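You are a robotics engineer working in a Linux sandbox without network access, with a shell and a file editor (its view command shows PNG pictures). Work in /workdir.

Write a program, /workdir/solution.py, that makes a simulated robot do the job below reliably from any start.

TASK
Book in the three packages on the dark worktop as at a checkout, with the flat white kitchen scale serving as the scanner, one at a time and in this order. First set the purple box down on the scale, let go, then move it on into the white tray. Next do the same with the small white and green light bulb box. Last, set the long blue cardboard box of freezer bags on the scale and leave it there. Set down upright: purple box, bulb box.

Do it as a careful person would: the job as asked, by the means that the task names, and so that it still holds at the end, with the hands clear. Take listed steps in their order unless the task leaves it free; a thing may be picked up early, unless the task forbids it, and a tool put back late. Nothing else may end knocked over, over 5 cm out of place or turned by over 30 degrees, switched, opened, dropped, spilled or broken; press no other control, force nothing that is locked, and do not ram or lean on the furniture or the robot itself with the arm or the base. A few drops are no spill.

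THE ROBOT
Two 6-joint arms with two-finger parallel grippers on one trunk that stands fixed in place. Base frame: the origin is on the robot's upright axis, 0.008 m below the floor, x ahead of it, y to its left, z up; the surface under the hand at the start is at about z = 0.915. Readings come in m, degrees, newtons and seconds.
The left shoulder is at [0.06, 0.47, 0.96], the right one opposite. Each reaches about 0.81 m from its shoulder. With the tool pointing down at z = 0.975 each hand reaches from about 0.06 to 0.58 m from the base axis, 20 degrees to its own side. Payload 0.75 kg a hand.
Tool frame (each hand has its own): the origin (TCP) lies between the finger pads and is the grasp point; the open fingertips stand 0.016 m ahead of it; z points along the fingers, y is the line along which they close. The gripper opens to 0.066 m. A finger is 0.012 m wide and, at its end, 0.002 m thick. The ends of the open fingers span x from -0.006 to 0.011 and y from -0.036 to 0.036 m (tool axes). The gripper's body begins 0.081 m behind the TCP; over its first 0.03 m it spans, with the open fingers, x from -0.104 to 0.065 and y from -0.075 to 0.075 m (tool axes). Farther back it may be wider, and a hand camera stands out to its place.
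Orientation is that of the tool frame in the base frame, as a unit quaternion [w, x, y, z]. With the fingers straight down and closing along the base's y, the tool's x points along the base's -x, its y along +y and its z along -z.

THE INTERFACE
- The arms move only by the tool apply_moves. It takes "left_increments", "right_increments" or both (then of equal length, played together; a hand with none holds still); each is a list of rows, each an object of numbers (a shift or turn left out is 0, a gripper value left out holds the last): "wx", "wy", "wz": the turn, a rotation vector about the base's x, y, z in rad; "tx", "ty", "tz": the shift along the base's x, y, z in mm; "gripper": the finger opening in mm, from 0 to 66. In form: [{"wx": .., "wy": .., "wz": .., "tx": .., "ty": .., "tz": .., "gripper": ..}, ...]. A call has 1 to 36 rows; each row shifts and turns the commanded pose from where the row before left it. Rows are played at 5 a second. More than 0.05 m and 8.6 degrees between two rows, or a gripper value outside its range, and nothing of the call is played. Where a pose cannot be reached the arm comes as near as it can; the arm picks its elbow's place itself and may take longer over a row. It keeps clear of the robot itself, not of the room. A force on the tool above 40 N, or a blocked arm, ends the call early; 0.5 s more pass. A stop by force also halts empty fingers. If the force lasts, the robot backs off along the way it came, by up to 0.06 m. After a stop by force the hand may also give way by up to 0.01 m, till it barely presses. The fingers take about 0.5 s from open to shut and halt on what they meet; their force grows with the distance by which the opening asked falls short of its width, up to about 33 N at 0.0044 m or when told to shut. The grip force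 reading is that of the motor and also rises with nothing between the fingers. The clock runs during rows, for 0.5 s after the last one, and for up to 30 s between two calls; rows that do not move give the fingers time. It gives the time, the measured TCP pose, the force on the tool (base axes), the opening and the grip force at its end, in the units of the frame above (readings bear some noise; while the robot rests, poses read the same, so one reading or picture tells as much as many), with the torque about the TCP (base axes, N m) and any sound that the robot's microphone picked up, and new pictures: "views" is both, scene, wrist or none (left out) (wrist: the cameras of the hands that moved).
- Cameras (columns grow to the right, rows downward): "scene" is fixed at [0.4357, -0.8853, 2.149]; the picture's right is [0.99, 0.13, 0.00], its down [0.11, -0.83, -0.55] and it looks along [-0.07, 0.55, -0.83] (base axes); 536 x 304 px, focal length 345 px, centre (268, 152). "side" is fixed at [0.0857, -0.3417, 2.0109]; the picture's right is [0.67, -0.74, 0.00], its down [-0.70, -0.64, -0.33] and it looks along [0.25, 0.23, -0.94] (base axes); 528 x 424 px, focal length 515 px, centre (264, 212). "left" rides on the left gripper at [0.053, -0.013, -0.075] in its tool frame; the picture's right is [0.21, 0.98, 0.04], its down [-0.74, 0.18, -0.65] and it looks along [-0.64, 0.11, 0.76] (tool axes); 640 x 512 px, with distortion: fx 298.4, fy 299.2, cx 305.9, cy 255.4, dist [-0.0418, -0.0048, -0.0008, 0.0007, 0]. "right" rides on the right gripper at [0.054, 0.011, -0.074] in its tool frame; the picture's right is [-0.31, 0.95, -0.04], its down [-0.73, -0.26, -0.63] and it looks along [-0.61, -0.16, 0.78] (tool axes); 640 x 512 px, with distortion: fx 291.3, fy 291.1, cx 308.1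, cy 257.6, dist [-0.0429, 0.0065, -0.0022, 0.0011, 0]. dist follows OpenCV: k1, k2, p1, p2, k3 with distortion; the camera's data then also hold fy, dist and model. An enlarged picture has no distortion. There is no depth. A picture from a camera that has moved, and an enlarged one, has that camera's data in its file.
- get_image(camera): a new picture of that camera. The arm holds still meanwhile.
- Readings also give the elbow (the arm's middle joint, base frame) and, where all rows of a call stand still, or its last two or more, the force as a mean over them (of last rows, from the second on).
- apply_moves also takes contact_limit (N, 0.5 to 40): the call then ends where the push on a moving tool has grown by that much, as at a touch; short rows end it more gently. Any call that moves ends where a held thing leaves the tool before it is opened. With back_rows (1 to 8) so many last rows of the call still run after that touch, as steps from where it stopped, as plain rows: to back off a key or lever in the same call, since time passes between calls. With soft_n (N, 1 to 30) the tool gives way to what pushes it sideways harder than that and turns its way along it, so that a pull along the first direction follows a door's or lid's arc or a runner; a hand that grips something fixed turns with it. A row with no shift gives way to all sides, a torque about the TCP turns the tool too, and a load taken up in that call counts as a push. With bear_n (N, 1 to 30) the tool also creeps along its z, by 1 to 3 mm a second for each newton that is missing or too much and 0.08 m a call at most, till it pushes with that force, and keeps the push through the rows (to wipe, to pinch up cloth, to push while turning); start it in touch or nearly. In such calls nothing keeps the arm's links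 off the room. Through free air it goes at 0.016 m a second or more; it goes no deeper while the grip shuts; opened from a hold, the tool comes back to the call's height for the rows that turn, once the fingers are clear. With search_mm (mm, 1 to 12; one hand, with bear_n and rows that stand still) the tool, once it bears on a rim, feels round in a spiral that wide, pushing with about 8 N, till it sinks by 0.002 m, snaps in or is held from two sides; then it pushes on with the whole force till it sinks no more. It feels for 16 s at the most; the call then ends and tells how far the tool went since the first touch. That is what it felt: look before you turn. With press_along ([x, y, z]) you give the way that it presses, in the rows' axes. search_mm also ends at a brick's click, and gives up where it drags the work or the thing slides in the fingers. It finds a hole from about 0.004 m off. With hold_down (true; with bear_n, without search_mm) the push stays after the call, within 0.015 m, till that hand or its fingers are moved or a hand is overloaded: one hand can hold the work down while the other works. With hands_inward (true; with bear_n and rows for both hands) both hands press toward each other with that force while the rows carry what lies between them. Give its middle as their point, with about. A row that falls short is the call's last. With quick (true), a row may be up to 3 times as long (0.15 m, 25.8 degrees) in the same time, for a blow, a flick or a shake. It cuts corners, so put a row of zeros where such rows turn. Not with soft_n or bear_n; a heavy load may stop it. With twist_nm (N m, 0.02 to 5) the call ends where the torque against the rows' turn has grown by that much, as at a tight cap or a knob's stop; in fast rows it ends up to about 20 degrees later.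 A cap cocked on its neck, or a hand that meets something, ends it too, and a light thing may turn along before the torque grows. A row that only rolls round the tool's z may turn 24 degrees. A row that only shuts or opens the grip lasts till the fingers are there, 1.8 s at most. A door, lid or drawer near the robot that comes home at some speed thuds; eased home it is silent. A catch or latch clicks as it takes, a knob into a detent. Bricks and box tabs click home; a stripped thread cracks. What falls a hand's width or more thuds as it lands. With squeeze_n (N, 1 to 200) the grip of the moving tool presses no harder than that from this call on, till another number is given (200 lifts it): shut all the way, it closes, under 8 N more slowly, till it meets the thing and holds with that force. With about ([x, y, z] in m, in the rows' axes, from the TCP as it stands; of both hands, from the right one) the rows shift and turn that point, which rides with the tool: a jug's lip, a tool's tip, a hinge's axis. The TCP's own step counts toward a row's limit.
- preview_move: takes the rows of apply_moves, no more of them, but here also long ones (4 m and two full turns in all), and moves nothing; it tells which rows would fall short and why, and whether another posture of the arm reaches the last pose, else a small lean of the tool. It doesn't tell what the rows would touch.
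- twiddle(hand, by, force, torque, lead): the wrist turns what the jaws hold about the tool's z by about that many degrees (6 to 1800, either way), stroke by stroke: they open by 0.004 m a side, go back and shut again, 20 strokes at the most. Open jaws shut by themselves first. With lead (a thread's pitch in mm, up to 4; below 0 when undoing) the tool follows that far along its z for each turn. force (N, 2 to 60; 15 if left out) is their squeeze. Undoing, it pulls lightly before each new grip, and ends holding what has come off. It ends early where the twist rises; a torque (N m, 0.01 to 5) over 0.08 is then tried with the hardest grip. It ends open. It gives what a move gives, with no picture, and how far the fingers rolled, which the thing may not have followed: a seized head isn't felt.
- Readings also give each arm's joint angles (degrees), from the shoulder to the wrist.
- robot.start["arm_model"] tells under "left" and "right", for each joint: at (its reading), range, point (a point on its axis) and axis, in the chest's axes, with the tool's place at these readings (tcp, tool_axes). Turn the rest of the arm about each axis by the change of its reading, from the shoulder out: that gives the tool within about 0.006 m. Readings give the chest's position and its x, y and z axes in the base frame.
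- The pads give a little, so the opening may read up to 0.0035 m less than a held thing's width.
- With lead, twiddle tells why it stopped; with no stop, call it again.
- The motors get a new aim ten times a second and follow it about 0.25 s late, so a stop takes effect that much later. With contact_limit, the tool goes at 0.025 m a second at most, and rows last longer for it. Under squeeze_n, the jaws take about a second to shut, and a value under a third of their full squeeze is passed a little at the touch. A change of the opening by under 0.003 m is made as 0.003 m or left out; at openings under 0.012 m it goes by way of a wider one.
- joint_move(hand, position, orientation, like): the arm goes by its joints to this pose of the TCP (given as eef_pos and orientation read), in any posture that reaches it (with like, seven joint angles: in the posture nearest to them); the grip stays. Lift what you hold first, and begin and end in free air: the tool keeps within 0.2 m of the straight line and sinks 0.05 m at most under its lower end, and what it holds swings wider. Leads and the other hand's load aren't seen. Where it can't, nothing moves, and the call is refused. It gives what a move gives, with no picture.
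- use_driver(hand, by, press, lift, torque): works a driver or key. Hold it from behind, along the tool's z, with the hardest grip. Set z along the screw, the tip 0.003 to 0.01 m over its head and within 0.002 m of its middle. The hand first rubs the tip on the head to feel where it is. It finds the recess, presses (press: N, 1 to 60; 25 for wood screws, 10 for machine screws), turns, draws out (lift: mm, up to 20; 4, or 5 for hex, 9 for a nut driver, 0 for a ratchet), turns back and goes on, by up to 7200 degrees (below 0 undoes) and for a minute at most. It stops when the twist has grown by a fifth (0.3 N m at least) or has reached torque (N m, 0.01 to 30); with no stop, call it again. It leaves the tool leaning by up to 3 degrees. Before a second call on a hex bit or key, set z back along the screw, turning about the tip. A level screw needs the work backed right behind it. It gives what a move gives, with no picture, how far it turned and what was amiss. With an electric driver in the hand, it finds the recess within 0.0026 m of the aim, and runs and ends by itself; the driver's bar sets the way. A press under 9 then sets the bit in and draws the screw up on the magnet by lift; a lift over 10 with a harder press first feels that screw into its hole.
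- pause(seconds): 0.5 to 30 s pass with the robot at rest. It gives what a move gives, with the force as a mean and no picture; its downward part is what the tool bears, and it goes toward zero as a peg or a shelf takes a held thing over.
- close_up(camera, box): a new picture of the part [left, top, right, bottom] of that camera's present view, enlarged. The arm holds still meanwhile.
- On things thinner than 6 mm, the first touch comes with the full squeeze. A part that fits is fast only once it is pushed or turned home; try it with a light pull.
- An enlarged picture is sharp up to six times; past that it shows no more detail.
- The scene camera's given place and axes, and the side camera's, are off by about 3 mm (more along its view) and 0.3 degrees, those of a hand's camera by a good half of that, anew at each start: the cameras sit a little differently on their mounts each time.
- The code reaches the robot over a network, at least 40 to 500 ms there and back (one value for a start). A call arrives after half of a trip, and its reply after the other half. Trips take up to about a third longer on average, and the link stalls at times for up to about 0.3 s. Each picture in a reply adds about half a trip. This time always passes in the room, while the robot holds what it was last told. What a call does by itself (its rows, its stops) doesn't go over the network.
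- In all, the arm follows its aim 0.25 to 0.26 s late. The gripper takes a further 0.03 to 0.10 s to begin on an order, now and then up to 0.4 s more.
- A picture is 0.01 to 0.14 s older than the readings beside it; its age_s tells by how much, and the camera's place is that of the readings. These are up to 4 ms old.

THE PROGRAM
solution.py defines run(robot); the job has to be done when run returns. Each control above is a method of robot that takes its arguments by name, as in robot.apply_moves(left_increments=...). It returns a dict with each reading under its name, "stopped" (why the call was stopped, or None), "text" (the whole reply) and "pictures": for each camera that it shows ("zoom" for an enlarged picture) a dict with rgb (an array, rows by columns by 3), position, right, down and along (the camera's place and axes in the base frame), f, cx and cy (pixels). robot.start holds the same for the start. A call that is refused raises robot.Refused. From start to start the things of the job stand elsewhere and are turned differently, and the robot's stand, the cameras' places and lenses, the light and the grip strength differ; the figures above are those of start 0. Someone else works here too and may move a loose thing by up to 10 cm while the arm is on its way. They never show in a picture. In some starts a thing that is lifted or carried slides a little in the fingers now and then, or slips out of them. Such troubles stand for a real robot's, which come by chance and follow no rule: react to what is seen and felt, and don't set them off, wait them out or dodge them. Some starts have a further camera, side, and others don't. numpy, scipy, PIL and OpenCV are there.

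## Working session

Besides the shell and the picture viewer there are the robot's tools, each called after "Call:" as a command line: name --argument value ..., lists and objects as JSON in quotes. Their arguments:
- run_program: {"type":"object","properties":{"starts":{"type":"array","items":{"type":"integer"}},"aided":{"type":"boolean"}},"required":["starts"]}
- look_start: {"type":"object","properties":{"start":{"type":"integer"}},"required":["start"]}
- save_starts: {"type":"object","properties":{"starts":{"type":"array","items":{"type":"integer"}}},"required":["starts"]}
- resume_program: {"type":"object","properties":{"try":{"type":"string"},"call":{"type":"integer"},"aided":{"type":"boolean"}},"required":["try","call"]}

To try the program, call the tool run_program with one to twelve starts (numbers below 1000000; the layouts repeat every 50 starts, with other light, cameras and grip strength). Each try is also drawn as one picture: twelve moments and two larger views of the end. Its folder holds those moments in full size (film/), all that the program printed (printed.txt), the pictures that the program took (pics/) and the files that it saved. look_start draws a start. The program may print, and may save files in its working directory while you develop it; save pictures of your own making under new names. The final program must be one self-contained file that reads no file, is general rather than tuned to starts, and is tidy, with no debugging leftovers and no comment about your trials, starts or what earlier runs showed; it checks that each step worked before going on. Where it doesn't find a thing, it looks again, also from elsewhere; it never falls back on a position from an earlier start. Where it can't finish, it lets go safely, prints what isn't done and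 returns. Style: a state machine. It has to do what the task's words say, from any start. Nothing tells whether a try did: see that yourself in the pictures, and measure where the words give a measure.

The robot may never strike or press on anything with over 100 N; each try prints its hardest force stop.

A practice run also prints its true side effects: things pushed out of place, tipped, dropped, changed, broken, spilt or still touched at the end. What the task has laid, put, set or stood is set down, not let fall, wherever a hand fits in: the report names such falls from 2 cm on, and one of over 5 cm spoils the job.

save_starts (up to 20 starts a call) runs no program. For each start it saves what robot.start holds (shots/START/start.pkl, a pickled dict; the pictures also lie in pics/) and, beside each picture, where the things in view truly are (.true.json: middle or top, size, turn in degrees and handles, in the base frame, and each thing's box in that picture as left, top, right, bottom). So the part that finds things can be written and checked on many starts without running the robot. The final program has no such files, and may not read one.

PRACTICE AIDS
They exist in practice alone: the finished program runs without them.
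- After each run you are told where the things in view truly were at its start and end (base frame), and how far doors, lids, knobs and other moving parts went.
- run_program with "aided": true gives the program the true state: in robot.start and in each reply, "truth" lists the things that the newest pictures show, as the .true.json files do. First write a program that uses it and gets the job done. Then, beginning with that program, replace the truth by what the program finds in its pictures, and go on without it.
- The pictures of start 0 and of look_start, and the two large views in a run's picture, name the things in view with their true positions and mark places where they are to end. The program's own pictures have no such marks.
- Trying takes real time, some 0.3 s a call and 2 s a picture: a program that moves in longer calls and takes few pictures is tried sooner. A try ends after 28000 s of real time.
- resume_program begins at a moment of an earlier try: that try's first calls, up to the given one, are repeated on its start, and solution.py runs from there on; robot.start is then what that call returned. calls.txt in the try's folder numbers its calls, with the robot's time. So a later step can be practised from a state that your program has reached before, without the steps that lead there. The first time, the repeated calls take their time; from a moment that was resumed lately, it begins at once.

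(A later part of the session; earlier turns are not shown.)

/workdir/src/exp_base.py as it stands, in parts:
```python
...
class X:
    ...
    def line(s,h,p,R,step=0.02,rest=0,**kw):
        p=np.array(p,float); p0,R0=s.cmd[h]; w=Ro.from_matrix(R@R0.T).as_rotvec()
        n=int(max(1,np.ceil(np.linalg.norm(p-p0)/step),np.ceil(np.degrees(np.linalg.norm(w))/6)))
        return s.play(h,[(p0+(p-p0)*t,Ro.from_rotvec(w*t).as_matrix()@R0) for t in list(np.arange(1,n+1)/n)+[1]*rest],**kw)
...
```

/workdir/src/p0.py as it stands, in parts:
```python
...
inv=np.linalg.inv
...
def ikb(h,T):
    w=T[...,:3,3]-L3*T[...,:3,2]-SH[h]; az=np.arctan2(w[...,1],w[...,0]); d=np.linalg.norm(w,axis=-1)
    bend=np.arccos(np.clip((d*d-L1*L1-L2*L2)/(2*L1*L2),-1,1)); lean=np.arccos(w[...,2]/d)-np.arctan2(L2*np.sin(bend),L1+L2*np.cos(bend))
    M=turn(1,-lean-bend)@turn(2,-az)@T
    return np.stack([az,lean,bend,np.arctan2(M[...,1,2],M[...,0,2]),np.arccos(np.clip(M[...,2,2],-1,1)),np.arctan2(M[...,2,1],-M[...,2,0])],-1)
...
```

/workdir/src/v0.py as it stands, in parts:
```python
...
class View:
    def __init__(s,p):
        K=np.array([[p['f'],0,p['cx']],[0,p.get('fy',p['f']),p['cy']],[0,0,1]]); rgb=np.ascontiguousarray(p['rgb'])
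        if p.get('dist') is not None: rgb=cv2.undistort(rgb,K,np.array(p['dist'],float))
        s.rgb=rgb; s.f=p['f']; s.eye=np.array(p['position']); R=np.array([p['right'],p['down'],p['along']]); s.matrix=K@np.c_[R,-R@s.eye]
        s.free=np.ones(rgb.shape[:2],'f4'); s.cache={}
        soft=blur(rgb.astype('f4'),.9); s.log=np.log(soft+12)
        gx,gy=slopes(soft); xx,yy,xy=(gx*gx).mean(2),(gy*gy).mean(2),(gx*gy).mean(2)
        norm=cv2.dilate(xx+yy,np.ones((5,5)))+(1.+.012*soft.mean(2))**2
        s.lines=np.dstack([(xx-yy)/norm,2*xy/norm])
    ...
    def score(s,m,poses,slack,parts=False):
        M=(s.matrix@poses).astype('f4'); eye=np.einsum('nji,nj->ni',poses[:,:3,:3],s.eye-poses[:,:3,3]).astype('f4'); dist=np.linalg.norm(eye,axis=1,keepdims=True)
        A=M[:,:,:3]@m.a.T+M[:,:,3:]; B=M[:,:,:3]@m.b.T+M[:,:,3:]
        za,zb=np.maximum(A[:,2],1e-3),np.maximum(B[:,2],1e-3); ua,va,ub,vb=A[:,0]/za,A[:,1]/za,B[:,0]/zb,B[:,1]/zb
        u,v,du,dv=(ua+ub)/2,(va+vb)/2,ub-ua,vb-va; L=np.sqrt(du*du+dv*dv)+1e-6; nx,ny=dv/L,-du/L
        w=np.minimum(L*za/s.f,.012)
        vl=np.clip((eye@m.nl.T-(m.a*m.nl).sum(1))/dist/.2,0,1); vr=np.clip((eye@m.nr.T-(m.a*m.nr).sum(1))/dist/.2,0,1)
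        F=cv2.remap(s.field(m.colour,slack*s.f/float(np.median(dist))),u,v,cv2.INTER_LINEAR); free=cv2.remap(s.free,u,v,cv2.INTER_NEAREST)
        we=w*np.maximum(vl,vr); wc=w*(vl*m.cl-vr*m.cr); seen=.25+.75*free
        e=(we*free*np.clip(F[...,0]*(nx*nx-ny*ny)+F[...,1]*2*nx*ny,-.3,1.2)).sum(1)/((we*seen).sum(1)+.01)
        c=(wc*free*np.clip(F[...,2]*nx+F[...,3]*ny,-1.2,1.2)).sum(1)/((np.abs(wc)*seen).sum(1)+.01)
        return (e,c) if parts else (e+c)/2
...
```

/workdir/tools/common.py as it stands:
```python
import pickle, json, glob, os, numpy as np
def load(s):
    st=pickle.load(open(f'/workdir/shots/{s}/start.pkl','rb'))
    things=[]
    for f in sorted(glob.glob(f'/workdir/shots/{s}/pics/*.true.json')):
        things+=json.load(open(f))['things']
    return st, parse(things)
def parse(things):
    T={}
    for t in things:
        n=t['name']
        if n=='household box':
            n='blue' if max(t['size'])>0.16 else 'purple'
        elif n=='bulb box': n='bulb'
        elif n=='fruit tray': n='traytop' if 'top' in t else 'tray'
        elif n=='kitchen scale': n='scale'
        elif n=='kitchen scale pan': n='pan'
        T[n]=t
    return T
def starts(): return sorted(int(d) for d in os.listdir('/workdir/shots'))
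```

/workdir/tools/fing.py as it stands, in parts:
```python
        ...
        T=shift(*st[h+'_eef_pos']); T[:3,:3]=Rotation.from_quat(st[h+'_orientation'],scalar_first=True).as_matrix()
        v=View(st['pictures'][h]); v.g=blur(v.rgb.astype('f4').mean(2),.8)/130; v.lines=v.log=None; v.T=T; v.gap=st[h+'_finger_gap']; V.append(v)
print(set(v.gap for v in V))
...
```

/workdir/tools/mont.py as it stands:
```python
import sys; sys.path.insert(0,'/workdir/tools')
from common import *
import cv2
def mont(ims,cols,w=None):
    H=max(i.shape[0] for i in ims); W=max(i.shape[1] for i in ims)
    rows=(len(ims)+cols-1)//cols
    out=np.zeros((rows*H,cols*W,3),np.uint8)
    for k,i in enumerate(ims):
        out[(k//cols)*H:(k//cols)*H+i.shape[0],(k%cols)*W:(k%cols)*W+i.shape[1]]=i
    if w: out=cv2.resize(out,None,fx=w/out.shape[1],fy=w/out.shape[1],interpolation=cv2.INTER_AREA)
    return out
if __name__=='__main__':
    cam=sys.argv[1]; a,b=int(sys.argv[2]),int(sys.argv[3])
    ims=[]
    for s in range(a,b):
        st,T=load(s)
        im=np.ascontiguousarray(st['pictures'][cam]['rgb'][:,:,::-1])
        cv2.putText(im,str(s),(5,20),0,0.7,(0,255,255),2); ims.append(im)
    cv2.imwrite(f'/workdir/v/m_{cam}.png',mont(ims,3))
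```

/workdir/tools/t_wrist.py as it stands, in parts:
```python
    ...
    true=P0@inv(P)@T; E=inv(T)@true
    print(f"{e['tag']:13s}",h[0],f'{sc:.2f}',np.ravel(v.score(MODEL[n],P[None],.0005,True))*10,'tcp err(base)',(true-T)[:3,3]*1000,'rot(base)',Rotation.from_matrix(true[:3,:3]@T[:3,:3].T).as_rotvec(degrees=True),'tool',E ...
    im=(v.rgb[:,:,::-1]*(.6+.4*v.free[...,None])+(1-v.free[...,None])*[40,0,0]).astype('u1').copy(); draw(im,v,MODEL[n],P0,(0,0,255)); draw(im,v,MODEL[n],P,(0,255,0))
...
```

```bash
mkdir -p /workdir/parts && cd /workdir && cat > parts/a_geometry.py <<'E'
"""Book in three packages on a kitchen scale, as at a checkout.

The right arm sets each box on the scale and the left arm moves it on into the tray.
Things are found by fitting their outlines to pictures: the fixed cameras give the
layout, and a hand's own camera guides it onto a box. Boxes are set down by touch.
`Checkout`, at the end of the file, is the state machine that runs the job.

Poses are 4 x 4 matrices in the base frame, and most functions take stacks of them.
Lengths are in m and angles in rad.
"""
import copy
import itertools
from collections import Counter, namedtuple

import cv2
import numpy as np
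from numpy.linalg import inv, norm
from scipy.spatial.transform import Rotation

DEG = np.pi / 180
UP = np.array([0.0, 0.0, 1.0])
RANDOM = np.random.default_rng(0)

# ---------------------------------------------------------------- the job and its things

STEPS = [("purple", "scale"), ("purple", "tray"), ("bulb", "scale"), ("bulb", "tray"),
         ("blue", "scale")]
BOXES = ("purple", "bulb", "blue")
PLATES = ("scale", "tray")
SIZE = {"purple": np.array([0.12, 0.05, 0.10]), "bulb": np.array([0.06, 0.06, 0.11]),
        "blue": np.array([0.20, 0.045, 0.05]), "scale": np.array([0.22, 0.17, 0.018]),
        "tray": np.array([0.16, 0.24, 0.014])}
# Where boxes stand on the scale and in the tray: middle (own frame) and half size.
BED = {"scale": (np.array([0.018, 0.0, 0.009]), np.array([0.070, 0.073])),
       "tray": (np.array([0.0, 0.0, -0.001]), np.array([0.068, 0.108]))}
TARE_BUTTON = np.array([-0.086, -0.055, 0.011])
WORKTOP = 0.908  # nominal; each hand finds its true height over the work by sight and touch
WORK_AREA = np.array([[0.18, -0.70], [0.66, 0.48]])


# ---------------------------------------------------------------- geometry

def shift(x=0.0, y=0.0, z=0.0):
    offset = np.stack(np.broadcast_arrays(x, y, z), -1)
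    pose = np.tile(np.eye(4), offset.shape[:-1] + (1, 1))
    pose[..., :3, 3] = offset
    return pose


def turn(axis, angle):
    i, j = {"x": (1, 2), "y": (2, 0), "z": (0, 1)}[axis]
    pose = np.tile(np.eye(4), np.shape(angle) + (1, 1))
    pose[..., i, i] = pose[..., j, j] = np.cos(angle)
    pose[..., j, i], pose[..., i, j] = np.sin(angle), -np.sin(angle)
    return pose


def apply(pose, points):
    return np.asarray(points) @ np.swapaxes(pose[..., :3, :3], -1, -2) + pose[..., None, :3, 3]


def nudged(pose, steps):
    """The pose after steps, each a shift and a rotation vector about the pose's origin."""
    result = np.tile(pose, steps.shape[:-1] + (1, 1))
    result[..., :3, :3] = Rotation.from_rotvec(steps[..., 3:]).as_matrix() @ pose[:3, :3]
    result[..., :3, 3] += steps[..., :3]
    return result


def step_between(a, b):
    """The step for `nudged` that takes pose a to pose b."""
    spin = Rotation.from_matrix(b[..., :3, :3] @ np.swapaxes(a[..., :3, :3], -1, -2))
    return np.concatenate([(b - a)[..., :3, 3], spin.as_rotvec()], -1)


def apart(a, b):
    return norm((a - b)[..., :3, 3], axis=-1)


def grid(*axes):
    """All combinations of the values on the axes, as one flat array for each axis."""
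    return [values.ravel() for values in np.meshgrid(*axes, indexing="ij")]


def corners(pose, size):
    return apply(pose, np.array(list(itertools.product((-0.5, 0.5), repeat=3))) * size)


def distance(points, pose, size):
    """Signed distance of points from a block."""
    beyond = np.abs(apply(inv(pose), points)) - np.asarray(size) / 2
    return norm(np.maximum(beyond, 0), axis=-1) + np.minimum(beyond.max(-1), 0)


def ramp(value, low, high):
    return np.clip((value - low) / (high - low), 0, 1)


def minimise(costs, dimensions, samples, rounds):
    """Cross-entropy search from a unit normal spread, through each cost function in turn."""
    mean, covariance, best = np.zeros(dimensions), np.eye(dimensions), samples // 6
    weights = np.log((best + 0.5) / np.arange(1, best + 1))
    weights /= weights.sum()
    for cost in costs:
        for _ in range(rounds):
            root = np.linalg.cholesky(covariance + 1e-8 * np.eye(dimensions))
            steps = RANDOM.standard_normal((samples, dimensions)) @ root.T
            steps = steps[np.argsort(cost(mean + steps))[:best]]
            covariance = 0.3 * covariance + 0.7 * (steps.T * weights) @ steps
            mean = mean + weights @ steps
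        covariance *= 1.5
    return mean


E
cat > parts/b_vision.py <<'E'
# ---------------------------------------------------------------- outlines of the things

class Outline:
    """The edges of a thing, cut into short pieces.

    A line is (start, end, left normal, left ink, right normal, right ink): for the face on
    either side of it, which way it looks and whether it bears the thing's colour.
    """

    def __init__(self, colour, lines, piece):
        rows = []
        for start, end, left, left_ink, right, right_ink in lines:
            count = max(1, round(norm(np.subtract(end, start)) / piece))
            cuts = np.linspace(start, end, count + 1)
            rows += [np.r_[a, b, left, right, left_ink, right_ink] for a, b in zip(cuts, cuts[1:])]
        rows = np.array(rows, "f4")
        self.colour, self.piece = colour, piece
        self.starts, self.ends, self.left, self.right = np.split(rows[:, :12], 4, axis=1)
        self.left_ink, self.right_ink = rows[:, 12:].T


def oval(middle, u, v, count):
    return [middle + u * np.cos(a) + v * np.sin(a) for a in np.linspace(0, 2 * np.pi, count + 1)]


def border(points, normal, ink=1):
    """Lines along points on one face, with the colour on their left (ink 1) or right (0)."""
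    return [(a, b, normal, ink, normal, 1 - ink) for a, b in zip(points, points[1:])]


def carton_lines(size, band, lamp=False):
    """A carton with a coloured band (depth at its left and right end) below the lid.

    A lamp's carton has a white lid, and the band and a yellow bulb on all four sides;
    the others have a coloured lid and white ends.
    """
    lines, lid = [], UP * size[2] / 2
    for side in range(4):
        normal, along = np.round(turn("z", side * np.pi / 2)[:3, :2].T)
        middle, half = normal * size[side % 2] / 2, along * size[1 - side % 2] / 2
        left, right = middle - half, middle + half
        ink, next_ink = lamp or side % 2, lamp or 1 - side % 2
        seam = right + lid - UP * band[1 if ink else 0]
        lines += [(right + lid, left + lid, normal, ink, UP, not lamp),
                  (left - lid, right - lid, normal, 0, -UP, 0),
                  (right - lid, seam, normal, 0, along, 0),
                  (seam, right + lid, normal, ink, along, next_ink)]
        if ink:
            lines += border([left + lid - UP * band[0], seam], normal)
        if lamp:
            lines += border(oval(middle + 0.01 * UP, 0.015 * along, 0.0168 * UP, 12), normal)
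    return lines


def plate_lines(size, radius):
    rim = []
    for quarter, signs in enumerate([(1, 1, 1), (-1, 1, 1), (-1, -1, 1), (1, -1, 1)]):
        circle = oval((size / 2 - [radius, radius, 0]) * signs, *(radius * np.eye(3)[:2]), 12)
        rim += circle[3 * quarter:3 * quarter + 4]
    return border(rim + rim[:1], UP)


def scale_lines():
    button = border(oval(TARE_BUTTON, *(0.009 * np.eye(3)[:2]), 8), UP, ink=0)
    display = [(-0.086 + 0.012 * x, 0.03 * y, 0.009)
               for x, y in [(1, 1), (-1, 1), (-1, -1), (1, -1), (1, 1)]]
    return plate_lines(SIZE["scale"], 0.022) + 2 * button + border(display, UP, ink=0)


def fingertip_lines():
    """The open fingertips as the hand's camera sees them against something white."""
    edge = np.array([(11, 41.8, 0), (7.7, 35, 16), (7.7, 33, 16), (-2, 33, 16), (-7.7, 34.5, 0)])
    to_camera = (0.5, 0, -0.85)
    return (border(edge / 1000, to_camera, ink=0)
            + border(edge * [1, -1, 1] / 1000, to_camera, ink=1))


LOOKS = {"purple": ("purple", carton_lines(SIZE["purple"], (0.056, 0.048))),
         "bulb": ("green", carton_lines(SIZE["bulb"], (0.0215, 0.0215), lamp=True)),
         "blue": ("blue", carton_lines(SIZE["blue"], (0.0255, 0.0255))),
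         "scale": ("white", scale_lines()),
         "tray": ("white", plate_lines(SIZE["tray"], 0.027))}
FINE = {name: Outline(*looks, 0.006) for name, looks in LOOKS.items()}
ROUGH = {name: Outline(*looks, 0.03) for name, looks in LOOKS.items()}
FINGERTIPS = Outline("white", fingertip_lines(), 0.002)


# ---------------------------------------------------------------- seeing

def blur(image, sigma):
    return cv2.GaussianBlur(image, (0, 0), sigma)


def slopes(image):
    return cv2.Sobel(image, -1, 1, 0) / 8, cv2.Sobel(image, -1, 0, 1) / 8


class View:
    """A picture, prepared for telling how well outlines match it."""

    def __init__(self, picture, correction=np.eye(4)):
        lens = np.array([[picture["f"], 0, picture["cx"] - 0.5],
                         [0, picture.get("fy", picture["f"]), picture["cy"] - 0.5], [0, 0, 1]])
        rgb = np.ascontiguousarray(picture["rgb"])
        if picture.get("dist") is not None:
            rgb = cv2.undistort(rgb, lens, np.array(picture["dist"], float))
        camera = shift(*picture["position"])
        camera[:3, :3] = np.transpose([picture["right"], picture["down"], picture["along"]])
        camera = correction @ camera
        self.focal, self.eye, self.matrix = picture["f"], camera[:3, 3], lens @ inv(camera)[:3]
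        self.free, self.fields = np.ones(rgb.shape[:2], "f4"), {}
        smooth = blur(rgb.astype("f4"), 0.9)
        self.log = np.log(smooth + 12)
        gx, gy = slopes(smooth)
        xx, yy, xy = (gx * gx).mean(2), (gy * gy).mean(2), (gx * gy).mean(2)
        contrast = cv2.dilate(xx + yy, np.ones((5, 5))) + (1 + 0.012 * smooth.mean(2)) ** 2
        self.edges = np.dstack([xx - yy, 2 * xy]) / contrast[..., None]

    def project(self, points):
        rays = points @ self.matrix[:, :3].T + self.matrix[:, 3]
        return rays[..., :2] / np.maximum(rays[..., 2:], 1e-3)

    def without(self, solids):
        """This view with all that convex solids (given by points) cover left out."""
        view = copy.copy(self)
        view.free, view.fields = self.free.copy(), {}
        for points in solids:
            points = points[points @ self.matrix[2, :3] + self.matrix[2, 3] > 0.005]
            if len(points):
                cv2.fillConvexPoly(view.free, cv2.convexHull(self.project(points).astype("i4")), 0)
        return view

    def tint(self, colour):
        """How much each pixel has of a colour; green includes the printed bulb's yellow."""
        if colour == "white":
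            return self.log.mean(2) / 0.6
        red, blue = (self.log[..., channel] - self.log[..., 1] for channel in (0, 2))
        red, blue = (c - np.clip(np.median(c[::4, ::4]), -0.1, 0.1) for c in (red, blue))
        if colour == "purple":
            return ramp(np.minimum(1.3 * red, blue), 0.1, 0.26)
        if colour == "blue":
            return ramp(np.minimum(-red, 2 * blue), 0.15, 0.35) * ramp(-red - 0.7 * blue, -0.1, 0.05)
        return np.maximum(ramp(np.minimum(-red, 0.45 - 3 * blue), 0.12, 0.32),
                          ramp(np.minimum(-blue - 1.2 * red, 1 + 8 * red), 0.25, 0.45))

    def field(self, colour, sigma):
        """Edge directions (as doubled angles) and the colour's gradient, spread by sigma px."""
        if colour not in self.fields:
            rise = np.dstack(slopes(blur(self.tint(colour).astype("f4"), 0.8))) / 0.36
            rise /= np.maximum(cv2.dilate(norm(rise, axis=2), np.ones((5, 5))), 1)[..., None]
            self.fields[colour] = np.dstack([self.edges, rise]) * self.free[..., None]
        sigma = 2 ** (round(2 * np.log2(np.clip(sigma, 0.7, 24))) / 2)
        if (colour, sigma) not in self.fields:
            gain = np.float32(np.hypot(1, sigma / 1.1))
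            self.fields[colour, sigma] = blur(self.fields[colour], sigma) * gain
        return self.fields[colour, sigma]

    def match(self, outline, poses, slack):
        """From 0 to about 1: how well the outline shows at each pose, to within slack."""
        matrices = (self.matrix @ poses).astype("f4")
        eye = np.einsum("nji,nj->ni", poses[:, :3, :3], self.eye - poses[:, :3, 3]).astype("f4")
        reach = norm(eye, axis=1, keepdims=True)
        a, b = (matrices[:, :, :3] @ ends.T + matrices[:, :, 3:]
                for ends in (outline.starts, outline.ends))
        depth = np.maximum(a[:, 2], 1e-3)
        a, b = (np.swapaxes(p[:, :2] / np.maximum(p[:, 2:], 1e-3), 0, 1) for p in (a, b))
        (u, v), (du, dv) = np.ascontiguousarray(a + b) / 2, b - a
        length = np.sqrt(du * du + dv * dv) + 1e-6
        nx, ny = dv / length, -du / length
        length = np.minimum(length * depth / self.focal, 1.5 * outline.piece)
        left, right = (ramp((eye @ normal.T - (outline.starts * normal).sum(1)) / reach, 0, 0.2)
                       for normal in (outline.left, outline.right))
        field = self.field(outline.colour, slack * self.focal / float(np.median(reach)))
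        field = cv2.remap(field, u, v, cv2.INTER_LINEAR)
        free = cv2.remap(self.free, u, v, cv2.INTER_NEAREST)
        edge = np.clip(field[..., 0] * (nx * nx - ny * ny) + field[..., 1] * 2 * nx * ny, -0.3, 1.2)
        ink = np.clip(field[..., 2] * nx + field[..., 3] * ny, -1.2, 1.2)
        terms = [(edge, length * np.maximum(left, right)),
                 (ink, length * (left * outline.left_ink - right * outline.right_ink))]
        counted = 0.25 + 0.75 * free
        return sum((found * weight * free).sum(1) / ((np.abs(weight) * counted).sum(1) + 0.01)
                   for found, weight in terms) / 2

    def fit(self, outline, pose, spread, slacks=(0.008, 0.004, 0.002, 0.001, 0.0005)):
        """The pose within about spread (a step) of a guess that matches best, and its match."""
        spread = np.asarray(spread, float)

        def cost(slack):
            return lambda steps: (0.004 * (steps ** 2).sum(1)
                                  - self.match(outline, nudged(pose, steps * spread), slack))

        best = nudged(pose, minimise(map(cost, slacks), 6, 150, 5) * spread)
        return best, float(self.match(outline, best[None], 0.001)[0])

    def search(self, name, poses, spread, tries=3):
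        """The best fit of a thing that begins at one of many poses, and its match."""
        chunks = np.array_split(poses, len(poses) // 2000 + 1)
        scores = np.concatenate([self.match(ROUGH[name], chunk, 0.007) for chunk in chunks])
        fits = []
        for _ in range(tries):
            guess = poses[np.argmax(scores)]
            fits.append(self.fit(FINE[name], guess, spread, (0.005, 0.0025, 0.001)))
            alike = np.abs(poses - guess)[:, :3, :3].max((1, 2)) < 0.5
            scores[alike & (apart(poses, guess) < 0.03)] = -1
        return max(fits, key=lambda fit: fit[1])


E
cat > tools/t_search.py <<'E'
import sys,time; sys.path+=['tools']
from mont import *
exec(open('parts/a_geometry.py').read()+open('parts/b_vision.py').read())
def poses(T): return {n:shift(*T[n]['centre'])@turn('z',(T[n]['yaw']+(90 if n in PLATES else 0))*DEG) for n in SIZE if n in T}
for s in map(int,sys.argv[2:]) if sys.argv[2:] else starts():
    st,T=load(s); P=poses(T); t=time.time(); v=View(st['pictures'][sys.argv[1]]); o=''
    for n in SIZE:
        if n not in P: o+=' '*19; continue
        sym={'bulb':90}.get(n,180)
        x,y,a=grid(np.arange(*WORK_AREA[:,0],.012),np.arange(*WORK_AREA[:,1],.012),np.arange(-sym/2,sym/2,{'bulb':15,'purple':12}.get(n,9))*DEG)
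        p,sc=v.search(n,shift(x,y,WORKTOP+SIZE[n][2]/2)@turn('z',a),[.008,.008,0,0,0,6*DEG])
        d=step_between(P[n],p); bad=norm(d[:2])>.025
        o+=f"{'*' if bad else ' '}{sc:.2f} {d[0]*1000:4.0f}{d[1]*1000:4.0f}{(d[5]/DEG+sym/2)%sym-sym/2:4.0f}|"
    print(f'{s:2d}',o,round(time.time()-t,1))
E
python tools/t_search.py side > /tmp/o1 & python tools/t_search.py scene > /tmp/o2; wait; cat /tmp/o1
```

```text
 0  0.38    1  -1   0| 0.27   -1  -2  -0| 0.64    0  -4   0| 0.47    1   2   0| 0.57    7  -7  -1| 1.1
 1  0.26   -2   0  -0|*0.15  -75 136  20| 0.46   -2  -0  -0| 0.74   -3   0  -0|*0.46    2-239  82| 1.1
 2  0.46    2   0   1| 0.27    2   0   0| 0.43    2   1  -0| 0.63    1   0   0|*0.53   74-856   6| 1.1
 3  0.62    1  -1   0|*0.16  -53 611 -40| 0.50    4   3   1| 0.52    2   1  -0| 0.49    8  -7  -0| 1.1
 4  0.40    2   2   2| 0.35    0   1   0| 0.50   -1   2  -0| 0.73    1   2  -0|*0.52  -64-668  -6| 1.1
 5  0.25    2   2  -1| 0.45    3   1   1| 0.53    3  -0   1| 0.55    3   4  -0| 0.59    9  -3   0| 1.2
 6  0.43    2  -4   0| 0.26   -1  -3   0| 0.40    1  -2  -0| 0.72    1  -3  -0|*0.53   37-850   2| 1.1
 7  0.55    1   4   1| 0.26    0   3  -0| 0.65    1   1  -1| 0.53    1   4   0|*0.51  -36-867   2| 1.1
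 8  0.46   -1  -1  -1| 0.29   -3  -1   1| 0.58   -3  -1   0| 0.74   -3   0  -0| 0.54    3  -6   0| 1.1
 9 *0.18   43-384 -15| 0.25    3  -1  -0| 0.52    4  -2   0| 0.63    2  -0   1|*0.49   65-816 -89| 1.1
10  0.50    1  -0   1|*0.16   67-258  -9| 0.52    1   0   0| 0.71    1  -1  -0|*0.46   37-252  74| 1.1
11  0.60    6   4   1| 0.31    3   4  -0| 0.53    2   5   0| 0.60    5   3  -0|*0.56   43-814 -83| 1.1
12  0.21   -3  -0  -0|*0.16  -62-256 -41| 0.61   -3  -1   0| 0.74   -2   2  -0| 0.50    5  -5  -1| 1.1
13  0.58   -3  -0  -1|*0.14   37-350 -19| 0.45   -1  -0   1| 0.72   -2   2   0| 0.55    6  -5   0| 1.2
14 *0.29   41  11   2|*0.14  110-311 -26| 0.50   -2   5   1| 0.75   -2   5   0| 0.48    3  -4  -0| 1.1
15  0.58   -3   1  -0|*0.15  -77 301 -18| 0.44   -5   3  -0| 0.76   -4   0   0|*0.52  136-858  -4| 1.1
16  0.63    2  -2   0| 0.33    2  -2   0| 0.53    2  -3  -0| 0.53    2  -3  -0| 0.46    8 -10  -1| 1.1
17  0.38   -5  -1   1| 0.25   -5  -2  -0| 0.53   -4  -3  -1| 0.67   -6   3   0|                    0.9
18  0.62    4  -7   0|*0.15  -77-266  26| 0.49    4  -9   1| 0.65    3  -5   1| 0.60   11 -11   0| 1.0
19  0.65    2   2  -0| 0.42    1   1   0|*0.14 -217 140  75| 0.67   -0   2  -0| 0.42   -9  -5   0| 1.0
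20  0.63    1   1   0| 0.22   -0   0   0| 0.44   -1   0  -0| 0.66   -0   3   0|*0.57   22-244 -87| 1.0
21  0.58    5  -0   0| 0.31    3  -0  -1| 0.58    3  -1   0| 0.77    3   1   0| 0.47   10  -7  -1| 1.0
22  0.56   -2  -1   0| 0.29   -1  -2   1| 0.42   -2   0  -1| 0.76   -2  -2  -0|*0.56   76-827  88| 1.0
23  0.50    4  -3   1| 0.23    4  -4  -1| 0.53    4  -5   0| 0.73    3  -1  -0| 0.56   11  -8  -1| 1.1
24  0.41    0  -1  -1|*0.16   54-266 -39| 0.53   -1  -0  -0| 0.67   -1  -2   1| 0.48    7  -9  -1| 1.1
25  0.53   -2   5  -0|*0.19  100  15 -19| 0.62   -1   5  -0| 0.56   -3   5  -0|*0.43  -11-234 -76| 1.0
26 *0.17   55-502 -48|*0.14  -12 451  18| 0.54    6   4  -0| 0.67    5   6   0| 0.49   11  -1  -1| 1.1
27  0.42    1   3   0| 0.25    1   2  -1| 0.50    1   1  -0| 0.75   -0   3  -0|*0.45  281-867  89| 1.1
28  0.37    2  -2   1| 0.31    1  -3   1| 0.53    3  -4  -1| 0.60    2  -0   0| 0.56    9  -9   0| 1.1
29  0.43    1  -3  -0| 0.26   -0  -3  -1| 0.43    0  -2  -1| 0.70    1  -4  -0| 0.52    5 -12  -1| 1.0
30  0.43    5   3   0|*0.14   92-261  23| 0.51    3   2  -0| 0.61    4   5  -0| 0.59   13   2  -1| 1.0
31  0.49    1   1  -1| 0.44    0   1   1| 0.52   -1   0   0| 0.61   -0   3   0| 0.53    8  -3  -0| 1.0
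32  0.44    0  -2   0|*0.23   13 266 -42| 0.54    1  -4  -0| 0.56   -1  -1  -0| 0.52    6   7   0| 1.0
33  0.64   -3  -0   0| 0.27   -3  -0   0| 0.54   -2  -0   0| 0.75   -3  -2   0|*0.48  216-922 -85| 1.0
34  0.43    1  -3  -1|*0.16  -14-196 -40| 0.49   -0  -5  -0| 0.79   -1  -3  -0| 0.50    7  -9   0| 1.0
35  0.54    1   2  -1|*0.16 -123 644 -38|*0.25   -4 653 -55| 0.54    1   3   1| 0.49    7  -4  -0| 1.0
36  0.56   -4  -5   0| 0.38   -3  -6   1| 0.39   -4 -10  -1| 0.56   -4  -3   0| 0.58    3  -9  -0| 1.0
37  0.54   -3   1  -0| 0.31   -6   4   0| 0.33   -2   4   1|                                       0.6
38  0.69    8  -1  -0|*0.17    4-251 -25| 0.63    7  -2  -0| 0.76    7  -1   0|*0.50  157-892  81| 1.0
39  0.66    4  -4  -0| 0.35    4  -3   0| 0.46    5  -3  -0| 0.74    5  -4  -0|*0.55   19-860   1| 1.0
```

```bash
cd /workdir && cat > tools/lib.py <<'E'
import sys,time,glob; sys.path+=['/workdir/tools']
from mont import *
exec(''.join(open(f).read() for f in sorted(glob.glob('/workdir/parts/[a-y]_*.py'))))
np.set_printoptions(precision=1,suppress=True,linewidth=190,floatmode='fixed',sign=' ')
def poses(T): return {n:shift(*T[n]['centre'])@turn('z',(T[n]['yaw']+(90 if n in PLATES else 0))*DEG) for n in SIZE if n in T}
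def undist(p):
    K=np.array([[p['f'],0,p['cx']-.5],[0,p.get('fy',p['f']),p['cy']-.5],[0,0,1]]); rgb=np.ascontiguousarray(p['rgb'])
    if p.get('dist') is not None: rgb=cv2.undistort(rgb,K,np.array(p['dist'],float))
    return rgb[:,:,::-1].copy()
def draw(im,v,m,pose,col,k=1):
    eye=apply(inv(pose),v.eye[None])[0]; vis=np.maximum(((eye-m.starts)*m.left).sum(1),((eye-m.starts)*m.right).sum(1))>0
    for a,b in zip(v.project(apply(pose,m.starts[vis])),v.project(apply(pose,(m.starts*.3+.7*m.ends)[vis]))):
        a,b=(a+.5)*k-.5,(b+.5)*k-.5
        if np.abs(np.r_[a,b]).max()<3000: cv2.line(im,tuple((a*16).astype(int)),tuple((b*16).astype(int)),col,1,cv2.LINE_AA,4)
def toolpose(r,h):
    T=shift(*r[h+'_eef_pos']); T[:3,:3]=Rotation.from_quat(r[h+'_orientation'],scalar_first=True).as_matrix(); return T
E
cat > /tmp/a.py <<'E'
exec(open('tools/lib.py').read())
ims=[]
for run in ('runs/005_start7','runs/005_start20','runs/005_start8'):
  best={}
  for e in pickle.load(open(run+'/log.pkl','rb')):
    if 'pic' in e and e['cam'] in('side','scene'):
        v=View(e['pic']); P=poses(e['truth'])['tray']; uv=v.project(corners(P,SIZE['tray'])); H,W=v.free.shape
        if uv.min()<0 or uv[:,0].max()>W or uv[:,1].max()>H: continue
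        Y,X=np.meshgrid(np.arange(.15,-.15,-.0005),np.arange(.11,-.11,-.0005))
        q=v.project(apply(P,np.c_[X.ravel(),Y.ravel(),np.full(X.size,.007)])).reshape(X.shape+(2,)).astype('f4')
        im=cv2.remap(undist(e['pic']),q[...,0],q[...,1],cv2.INTER_CUBIC)
        for a in FINE['tray'].starts: cv2.circle(im,(round((.15-a[1])*2000),round((.11-a[0])*2000)),1,(0,0,255),-1)
        best[e['cam']]=im
  ims+=best.values()
cv2.imwrite('v/a.png',mont(ims,3))
print(load(7)[1]['tray'],load(7)[1]['traytop'])
E
python /tmp/a.py
```

```text
{'name': 'fruit tray', 'centre': [0.401, 0.19, 0.924], 'size': [0.24, 0.16, 0.014], 'yaw': -98.0, 'tilt': 0, 'foot_top_z': [0.917, 0.931], 'box': [292, 76, 376, 163]} {'name': 'fruit tray', 'top': [0.401, 0.19, 0.923], 'size': [0.216, 0.136], 'yaw': -98.0}
```

View /workdir/v/a.png

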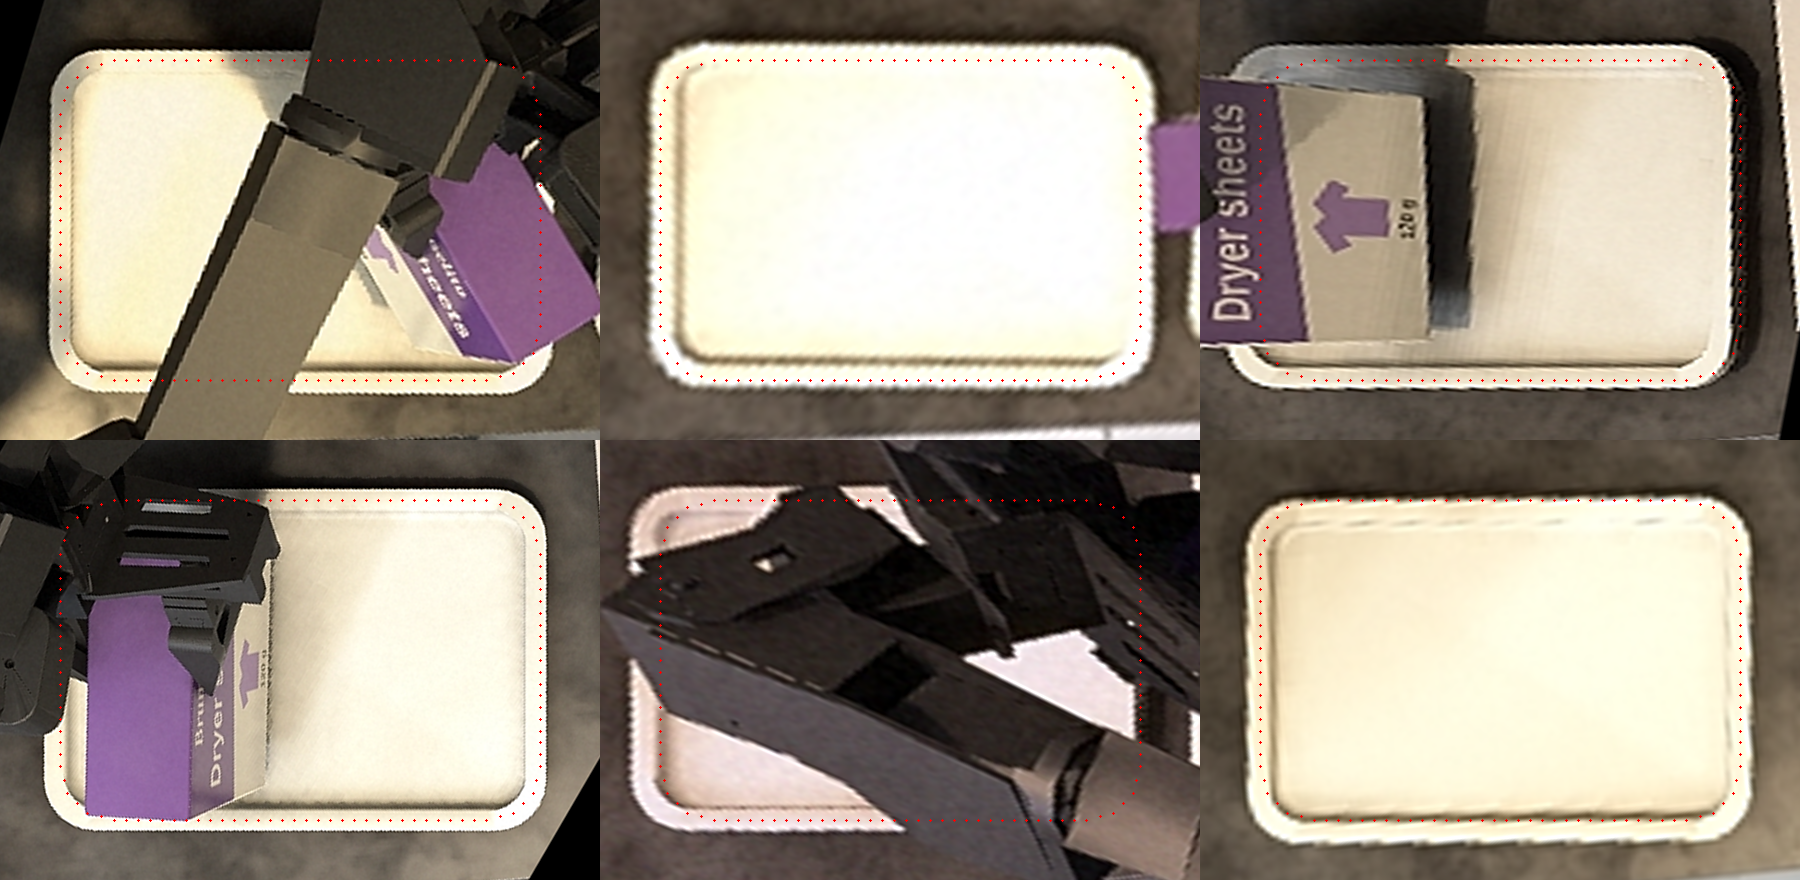

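```bash
cd /workdir && python - <<'E'
import re
s=open('parts/a_geometry.py').read()
s=s.replace("np.array([0.16, 0.24, 0.014])","np.array([0.171, 0.251, 0.014])"); open('parts/a_geometry.py','w').write(s)
s=open('parts/b_vision.py').read()
s=s.replace("UP, not lamp)","UP, -1 if lamp else 1)")
s=s.replace('''        """How much each pixel has of a colour; green includes the printed bulb's yellow."""
        if colour == "white":
            return self.log.mean(2) / 0.6
''','''        """How much each pixel has of a colour. With green, yellow counts too and white against."""
        white = self.log.mean(2) / 0.6
        if colour == "white":
            return white
''').replace('''        return np.maximum(ramp(np.minimum(-red, 0.45 - 3 * blue), 0.12, 0.32),
                          ramp(np.minimum(-blue - 1.2 * red, 1 + 8 * red), 0.25, 0.45))
''','''        green = ramp(np.minimum(-red, 0.45 - 3 * blue), 0.12, 0.32)
        yellow = ramp(np.minimum(-blue - 1.2 * red, 1 + 8 * red), 0.25, 0.45)
        return np.maximum(green, yellow) - 0.5 * white
''').replace("(ink, length * (left * outline.left_ink - right * outline.right_ink))]","(ink, length * np.clip(left * outline.left_ink - right * outline.right_ink, -1, 1))]").replace("0.027","0.029")
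open('parts/b_vision.py','w').write(s)
s=open('tools/t_search.py').read()
s=s.replace("""o+=f"{'*' if bad else ' '}{sc:.2f} {d[0]*1000:4.0f}{d[1]*1000:4.0f}{(d[5]/DEG+sym/2)%sym-sym/2:4.0f}|\"""","""o+=f"{'*' if bad else ' '}{sc*100:2.0f} \"""").replace("' '*19","' '*4").replace(",round(time.time()-t,1))",")")
open('tools/t_search.py','w').write(s)
E
python tools/t_search.py side > /tmp/o1 & python tools/t_search.py scene > /tmp/o2; wait; paste /tmp/o1 /tmp/o2
cat > /tmp/a.py <<'E'
exec(open('tools/lib.py').read())
sys.path+=['src']; from p0 import ikb
def finger_hull(side,gap):
    g=gap/2-.003
    return np.array([(x,side*(g+y),z) for x,y,z in [(.010,0,.018),(-.005,0,.018),(.010,.008,.018),(.031,.004,-.04),(.031,.033,-.04),(.022,.028,-.026),(-.027,.004,-.045),(-.027,.027,-.045),(.02,.005,-.07),(.02,.027,-.07),(-.02,.005,-.07)]])
for run in ('runs/005_start7','runs/005_start20','runs/005_start8'):
  for e in pickle.load(open(run+'/log.pkl','rb')):
    if 'pic' not in e or e['cam'] not in('left','right') or e['tag'].split()[-1] not in('high','hover','near','back'): continue
    h=e['cam']; n=e['tag'].split()[0]; r=e['r']; T=toolpose(r,h)
    v=View(e['pic']).without([apply(T,finger_hull(sd,r[h+'_finger_gap'])) for sd in(-1,1)])
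    P0=poses(e['truth'])[n]; P,sc=v.fit(FINE[n],P0,[.008]*3+[4*DEG]*3); true=P0@inv(P)@T
    print(f"{e['tag']:13s}",h[0],f'{sc:.2f}',np.degrees(ikb(h,T)).astype(int),step_between(T,true)*np.repeat([1000,1/DEG],3),np.degrees(ikb(h,true)-ikb(h,T)))
E
python /tmp/a.py
```

```text
 0  38  47  64  47  71 	 0  51 *20  47  65  70 
 1  26 *24  46  74  70 	 1  34  30 *17 *49  82 
 2  46  50  43  63 *56 	 2  34  40  44  60  55 
 3  62 *30  50  52  86 	 3  58  37  45 *35  50 
 4  40  68  50  73  64 	 4  39  50  51  57  75 
 5  25  52  53  55  73 	 5  49  35  33  68  72 
 6  43  42  40  72  76 	 6  37  29  29  74  83 
 7  55  42  65  53  70 	 7  57  39  42  66  69 
 8  46  52  58  74  80 	 8  59  52  59  35 *41 
 9 *18  31  52  63 *52 	 9  54 *43  66  57  64 
10  50  64  52  71  75 	10  49 *23  32  68  82 
11  60  46  53  60  65 	11  56  35  40 *48  84 
12  21  47  61  74  72 	12  48  28  42  42 *51 
13  58 *30  45  72  77 	13  56  40  53  52 *50 
14 *29  41  50  75  77 	14  55 *21  43  72  83 
15  58 *30  44  76  83 	15  57  40  38  63  77 
16  63  64  53  53  65 	16  54  51  35  67 *60 
17  38  49  53  67     	17  57  38 *44  48     
18  62  38  49  65  79 	18  55  45  64  58  74 
19  65  48 *14  67  76 	19  43 *34  45  46  74 
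20  63  36  44  66  71 	20  68  43  47  49 *44 
21  58  57  58  77  75 	21  55  30  44  56  81 
22  56  51  42  76  85 	22  60  41  29  73  86 
23  50  37  53  73  66 	23  63  41  63  71 *63 
24  41 *32  53  67  85 	24  44  45  54  38 *39 
25  53  43  62  56  59 	25  54  38  57  66  81 
26 *17  33  54  67  58 	26  43  45  48  50 *51 
27  42  43  50  75 *66 	27  49  40  59  68  62 
28  37  50  53  60  75 	28  68  31 *21  63  73 
29  43  43  43  70  84 	29  53  49  51  56 *46 
30  43 *35  51  61  71 	30  57 *24  35  62  64 
31  49  53  52  61  80 	31  54  44  55  68  65 
32  44 *38  54  56  72 	32  60  40  47  56  66 
33  64  47  54  75  66 	33  62  37  42  70  80 
34  43  29  49  79  82 	34  33  46  51 *50  80 
35  54 *34 *25  54  83 	35  45  41  55  50 *45 
36  56  48  39  56  63 	36  42  47  43  51  53 
37  54  47  33         	37  63  36  49         
38  69  42  63  76  75 	38  57  41  50  59  65 
39  66  65  46  74  85 	39  40  44  25  58  79 
bulb high     r 0.84 [ 38   8  70 -25  98  82] [ 3.8  0.2  0.0  1.1 -1.1 -2.2] [-0.5  0.3 -0.4  0.2 -0.6  2.3]
bulb hover    r 0.82 [ 38   8  80 -25  89  87] [ 3.4  0.6 -0.5  0.9 -1.3 -1.9] [-0.2  0.2 -0.1 -0.2 -0.8  2.3]
bulb near     r 0.80 [ 35   8  87 -25  82  87] [ 3.0  1.2 -0.2  0.8 -1.3 -2.0] [-0.0  0.3 -0.2 -0.3 -0.6  2.5]
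purple high   r 0.77 [ 29  -4  86  15  79 -36] [-2.0  1.8 -0.4  0.3  0.1 -1.8] [ 0.8 -0.5  0.6 -0.6 -0.9  2.5]
purple hover  r 0.78 [ 30  -4  95  15  68 -39] [-1.3  2.0  0.3  0.1  0.6 -1.6] [ 0.7 -0.0 -0.1 -0.5 -0.1  2.6]
purple near   r 0.73 [ 32  -1  99  15  61 -38] [-1.4  2.5 -0.0  0.0  0.5 -1.7] [ 0.8 -0.0 -0.0 -0.7 -0.2  2.8]
purple back   r 0.80 [ 41  31  54  18  78 -48] [-3.0  1.6 -0.6 -0.4  0.7 -1.7] [ 0.5 -0.1  0.1 -0.4  0.0  2.4]
purple high   l 0.73 [-40  34  43 -36  74  52] [ 0.3 -3.2 -7.1  3.6 -0.4  1.2] [-1.4  1.5 -2.8  4.4  1.7 -3.5]
purple hover  l 0.74 [-41  35  56 -37  63  60] [-0.4 -1.9 -7.4  3.2  0.3 -0.2] [-0.9  1.7 -2.7  3.5  2.3 -2.9]
purple near   l 0.71 [-43  37  56 -37  59  60] [-2.0 -2.4 -7.4  3.2 -0.1  0.2] [-1.1  1.2 -2.1  3.9  1.6 -3.4]
purple back   l 0.25 [-28  55  32 -39 119 118] [ 9.6 -5.4 -8.2  4.3  1.4  3.0] [-0.3  5.0 -7.8 -0.5  2.7 -7.3]
bulb high     r 0.77 [  1  -8  93  29  76 -58] [-3.3 -3.5 -6.8 -4.7  0.3  0.7] [ 2.2 -0.1 -0.1 -5.1  0.2  1.4]
bulb hover    r 0.82 [  2  -8 103  30  65 -61] [-4.4 -3.2 -6.9 -4.6  0.1  1.3] [ 2.0 -0.3  0.2 -5.0 -0.0  1.2]
bulb near     r 0.85 [  6  -4 106  31  58 -62] [-4.4 -2.7 -6.6 -4.5 -0.2  1.5] [ 2.0 -0.3  0.2 -5.2 -0.2  1.7]
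purple high   r 0.68 [ 58  27  56 -38  85  74] [-1.8  7.7  9.7 -2.8 -2.9 -0.1] [ 2.0  1.9 -3.1 -4.1  2.6 -0.1]
purple hover  r 0.71 [ 57  27  65 -39  77  81] [-2.2  7.7  8.3 -2.3 -3.5  0.7] [ 2.1  0.9 -1.2 -4.3  1.4  1.0]
purple near   r 0.70 [ 54  30  68 -40  72  82] [-2.1  8.1  7.9 -2.3 -3.5  1.1] [ 2.1  0.6 -0.7 -4.3  1.1  1.2]
purple back   r 0.78 [ 34  36  56  36  69 -66] [-2.1 -3.4 -9.4 -3.6 -2.1  1.3] [ 1.0 -0.0  0.3 -4.2  0.2  0.0]
purple high   l 0.78 [-38  32  44 -29  75  46] [-1.4  5.0 11.7 -2.9 -0.6 -1.1] [ 1.2 -1.8  1.8 -3.1 -0.9  2.9]
purple hover  l 0.73 [-38  32  56 -30  63  52] [ 0.6  5.7 10.6 -3.0 -0.6 -0.8] [ 1.4 -1.8  2.0 -3.6 -1.0  3.6]
purple near   l 0.78 [-41  34  58 -30  59  52] [ 0.2  6.6 10.4 -2.8 -0.4 -0.1] [ 1.3 -2.1  2.6 -3.5 -1.4  3.1]
purple back   l 0.53 [-21  41  55 -16 118 156] [ 3.1  1.5  2.6 -5.3 -0.1 -3.4] [ 1.0 -0.0 -0.3 -1.5 -0.0  5.9]
bulb high     r 0.78 [ 49  -1  93 -37  60  60] [ 4.4  1.1  0.0  0.6  0.3 -2.2] [-0.2  1.3 -1.5 -0.1  1.1  1.8]
bulb hover    r 0.79 [ 48   1 100 -42  52  69] [ 3.6  1.4 -0.2  0.5  0.1 -2.0] [ 0.1  1.2 -1.3 -0.3  1.1  1.9]
bulb near     r 0.74 [ 45   5 102 -44  47  69] [ 3.1  1.3 -0.3  0.4  0.1 -1.9] [ 0.2  1.1 -1.2 -0.3  1.2  1.9]
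purple high   r 0.77 [ 73   6  87 -43  71  76] [ 1.8  0.9  0.6  0.8 -0.5 -2.2] [ 0.2  0.8 -0.7 -0.9  0.9  2.5]
purple hover  r 0.77 [ 72   9  94 -46  64  85] [ 2.3  1.4  0.2  0.8 -0.2 -1.9] [-0.0  0.8 -0.9 -0.4  0.8  2.0]
purple near   r 0.71 [ 68  12  95 -47  59  85] [ 2.1  1.3 -0.3  0.5 -0.5 -2.0] [ 0.2  0.9 -0.8 -0.8  1.1  2.4]
purple back   r 0.32 [ 65  69   5 -48 111  89] [ 0.4  3.0  2.7 -4.1 -1.7 -1.0] [ 0.7  3.8 -5.6 -4.9  3.6 -3.6]
```

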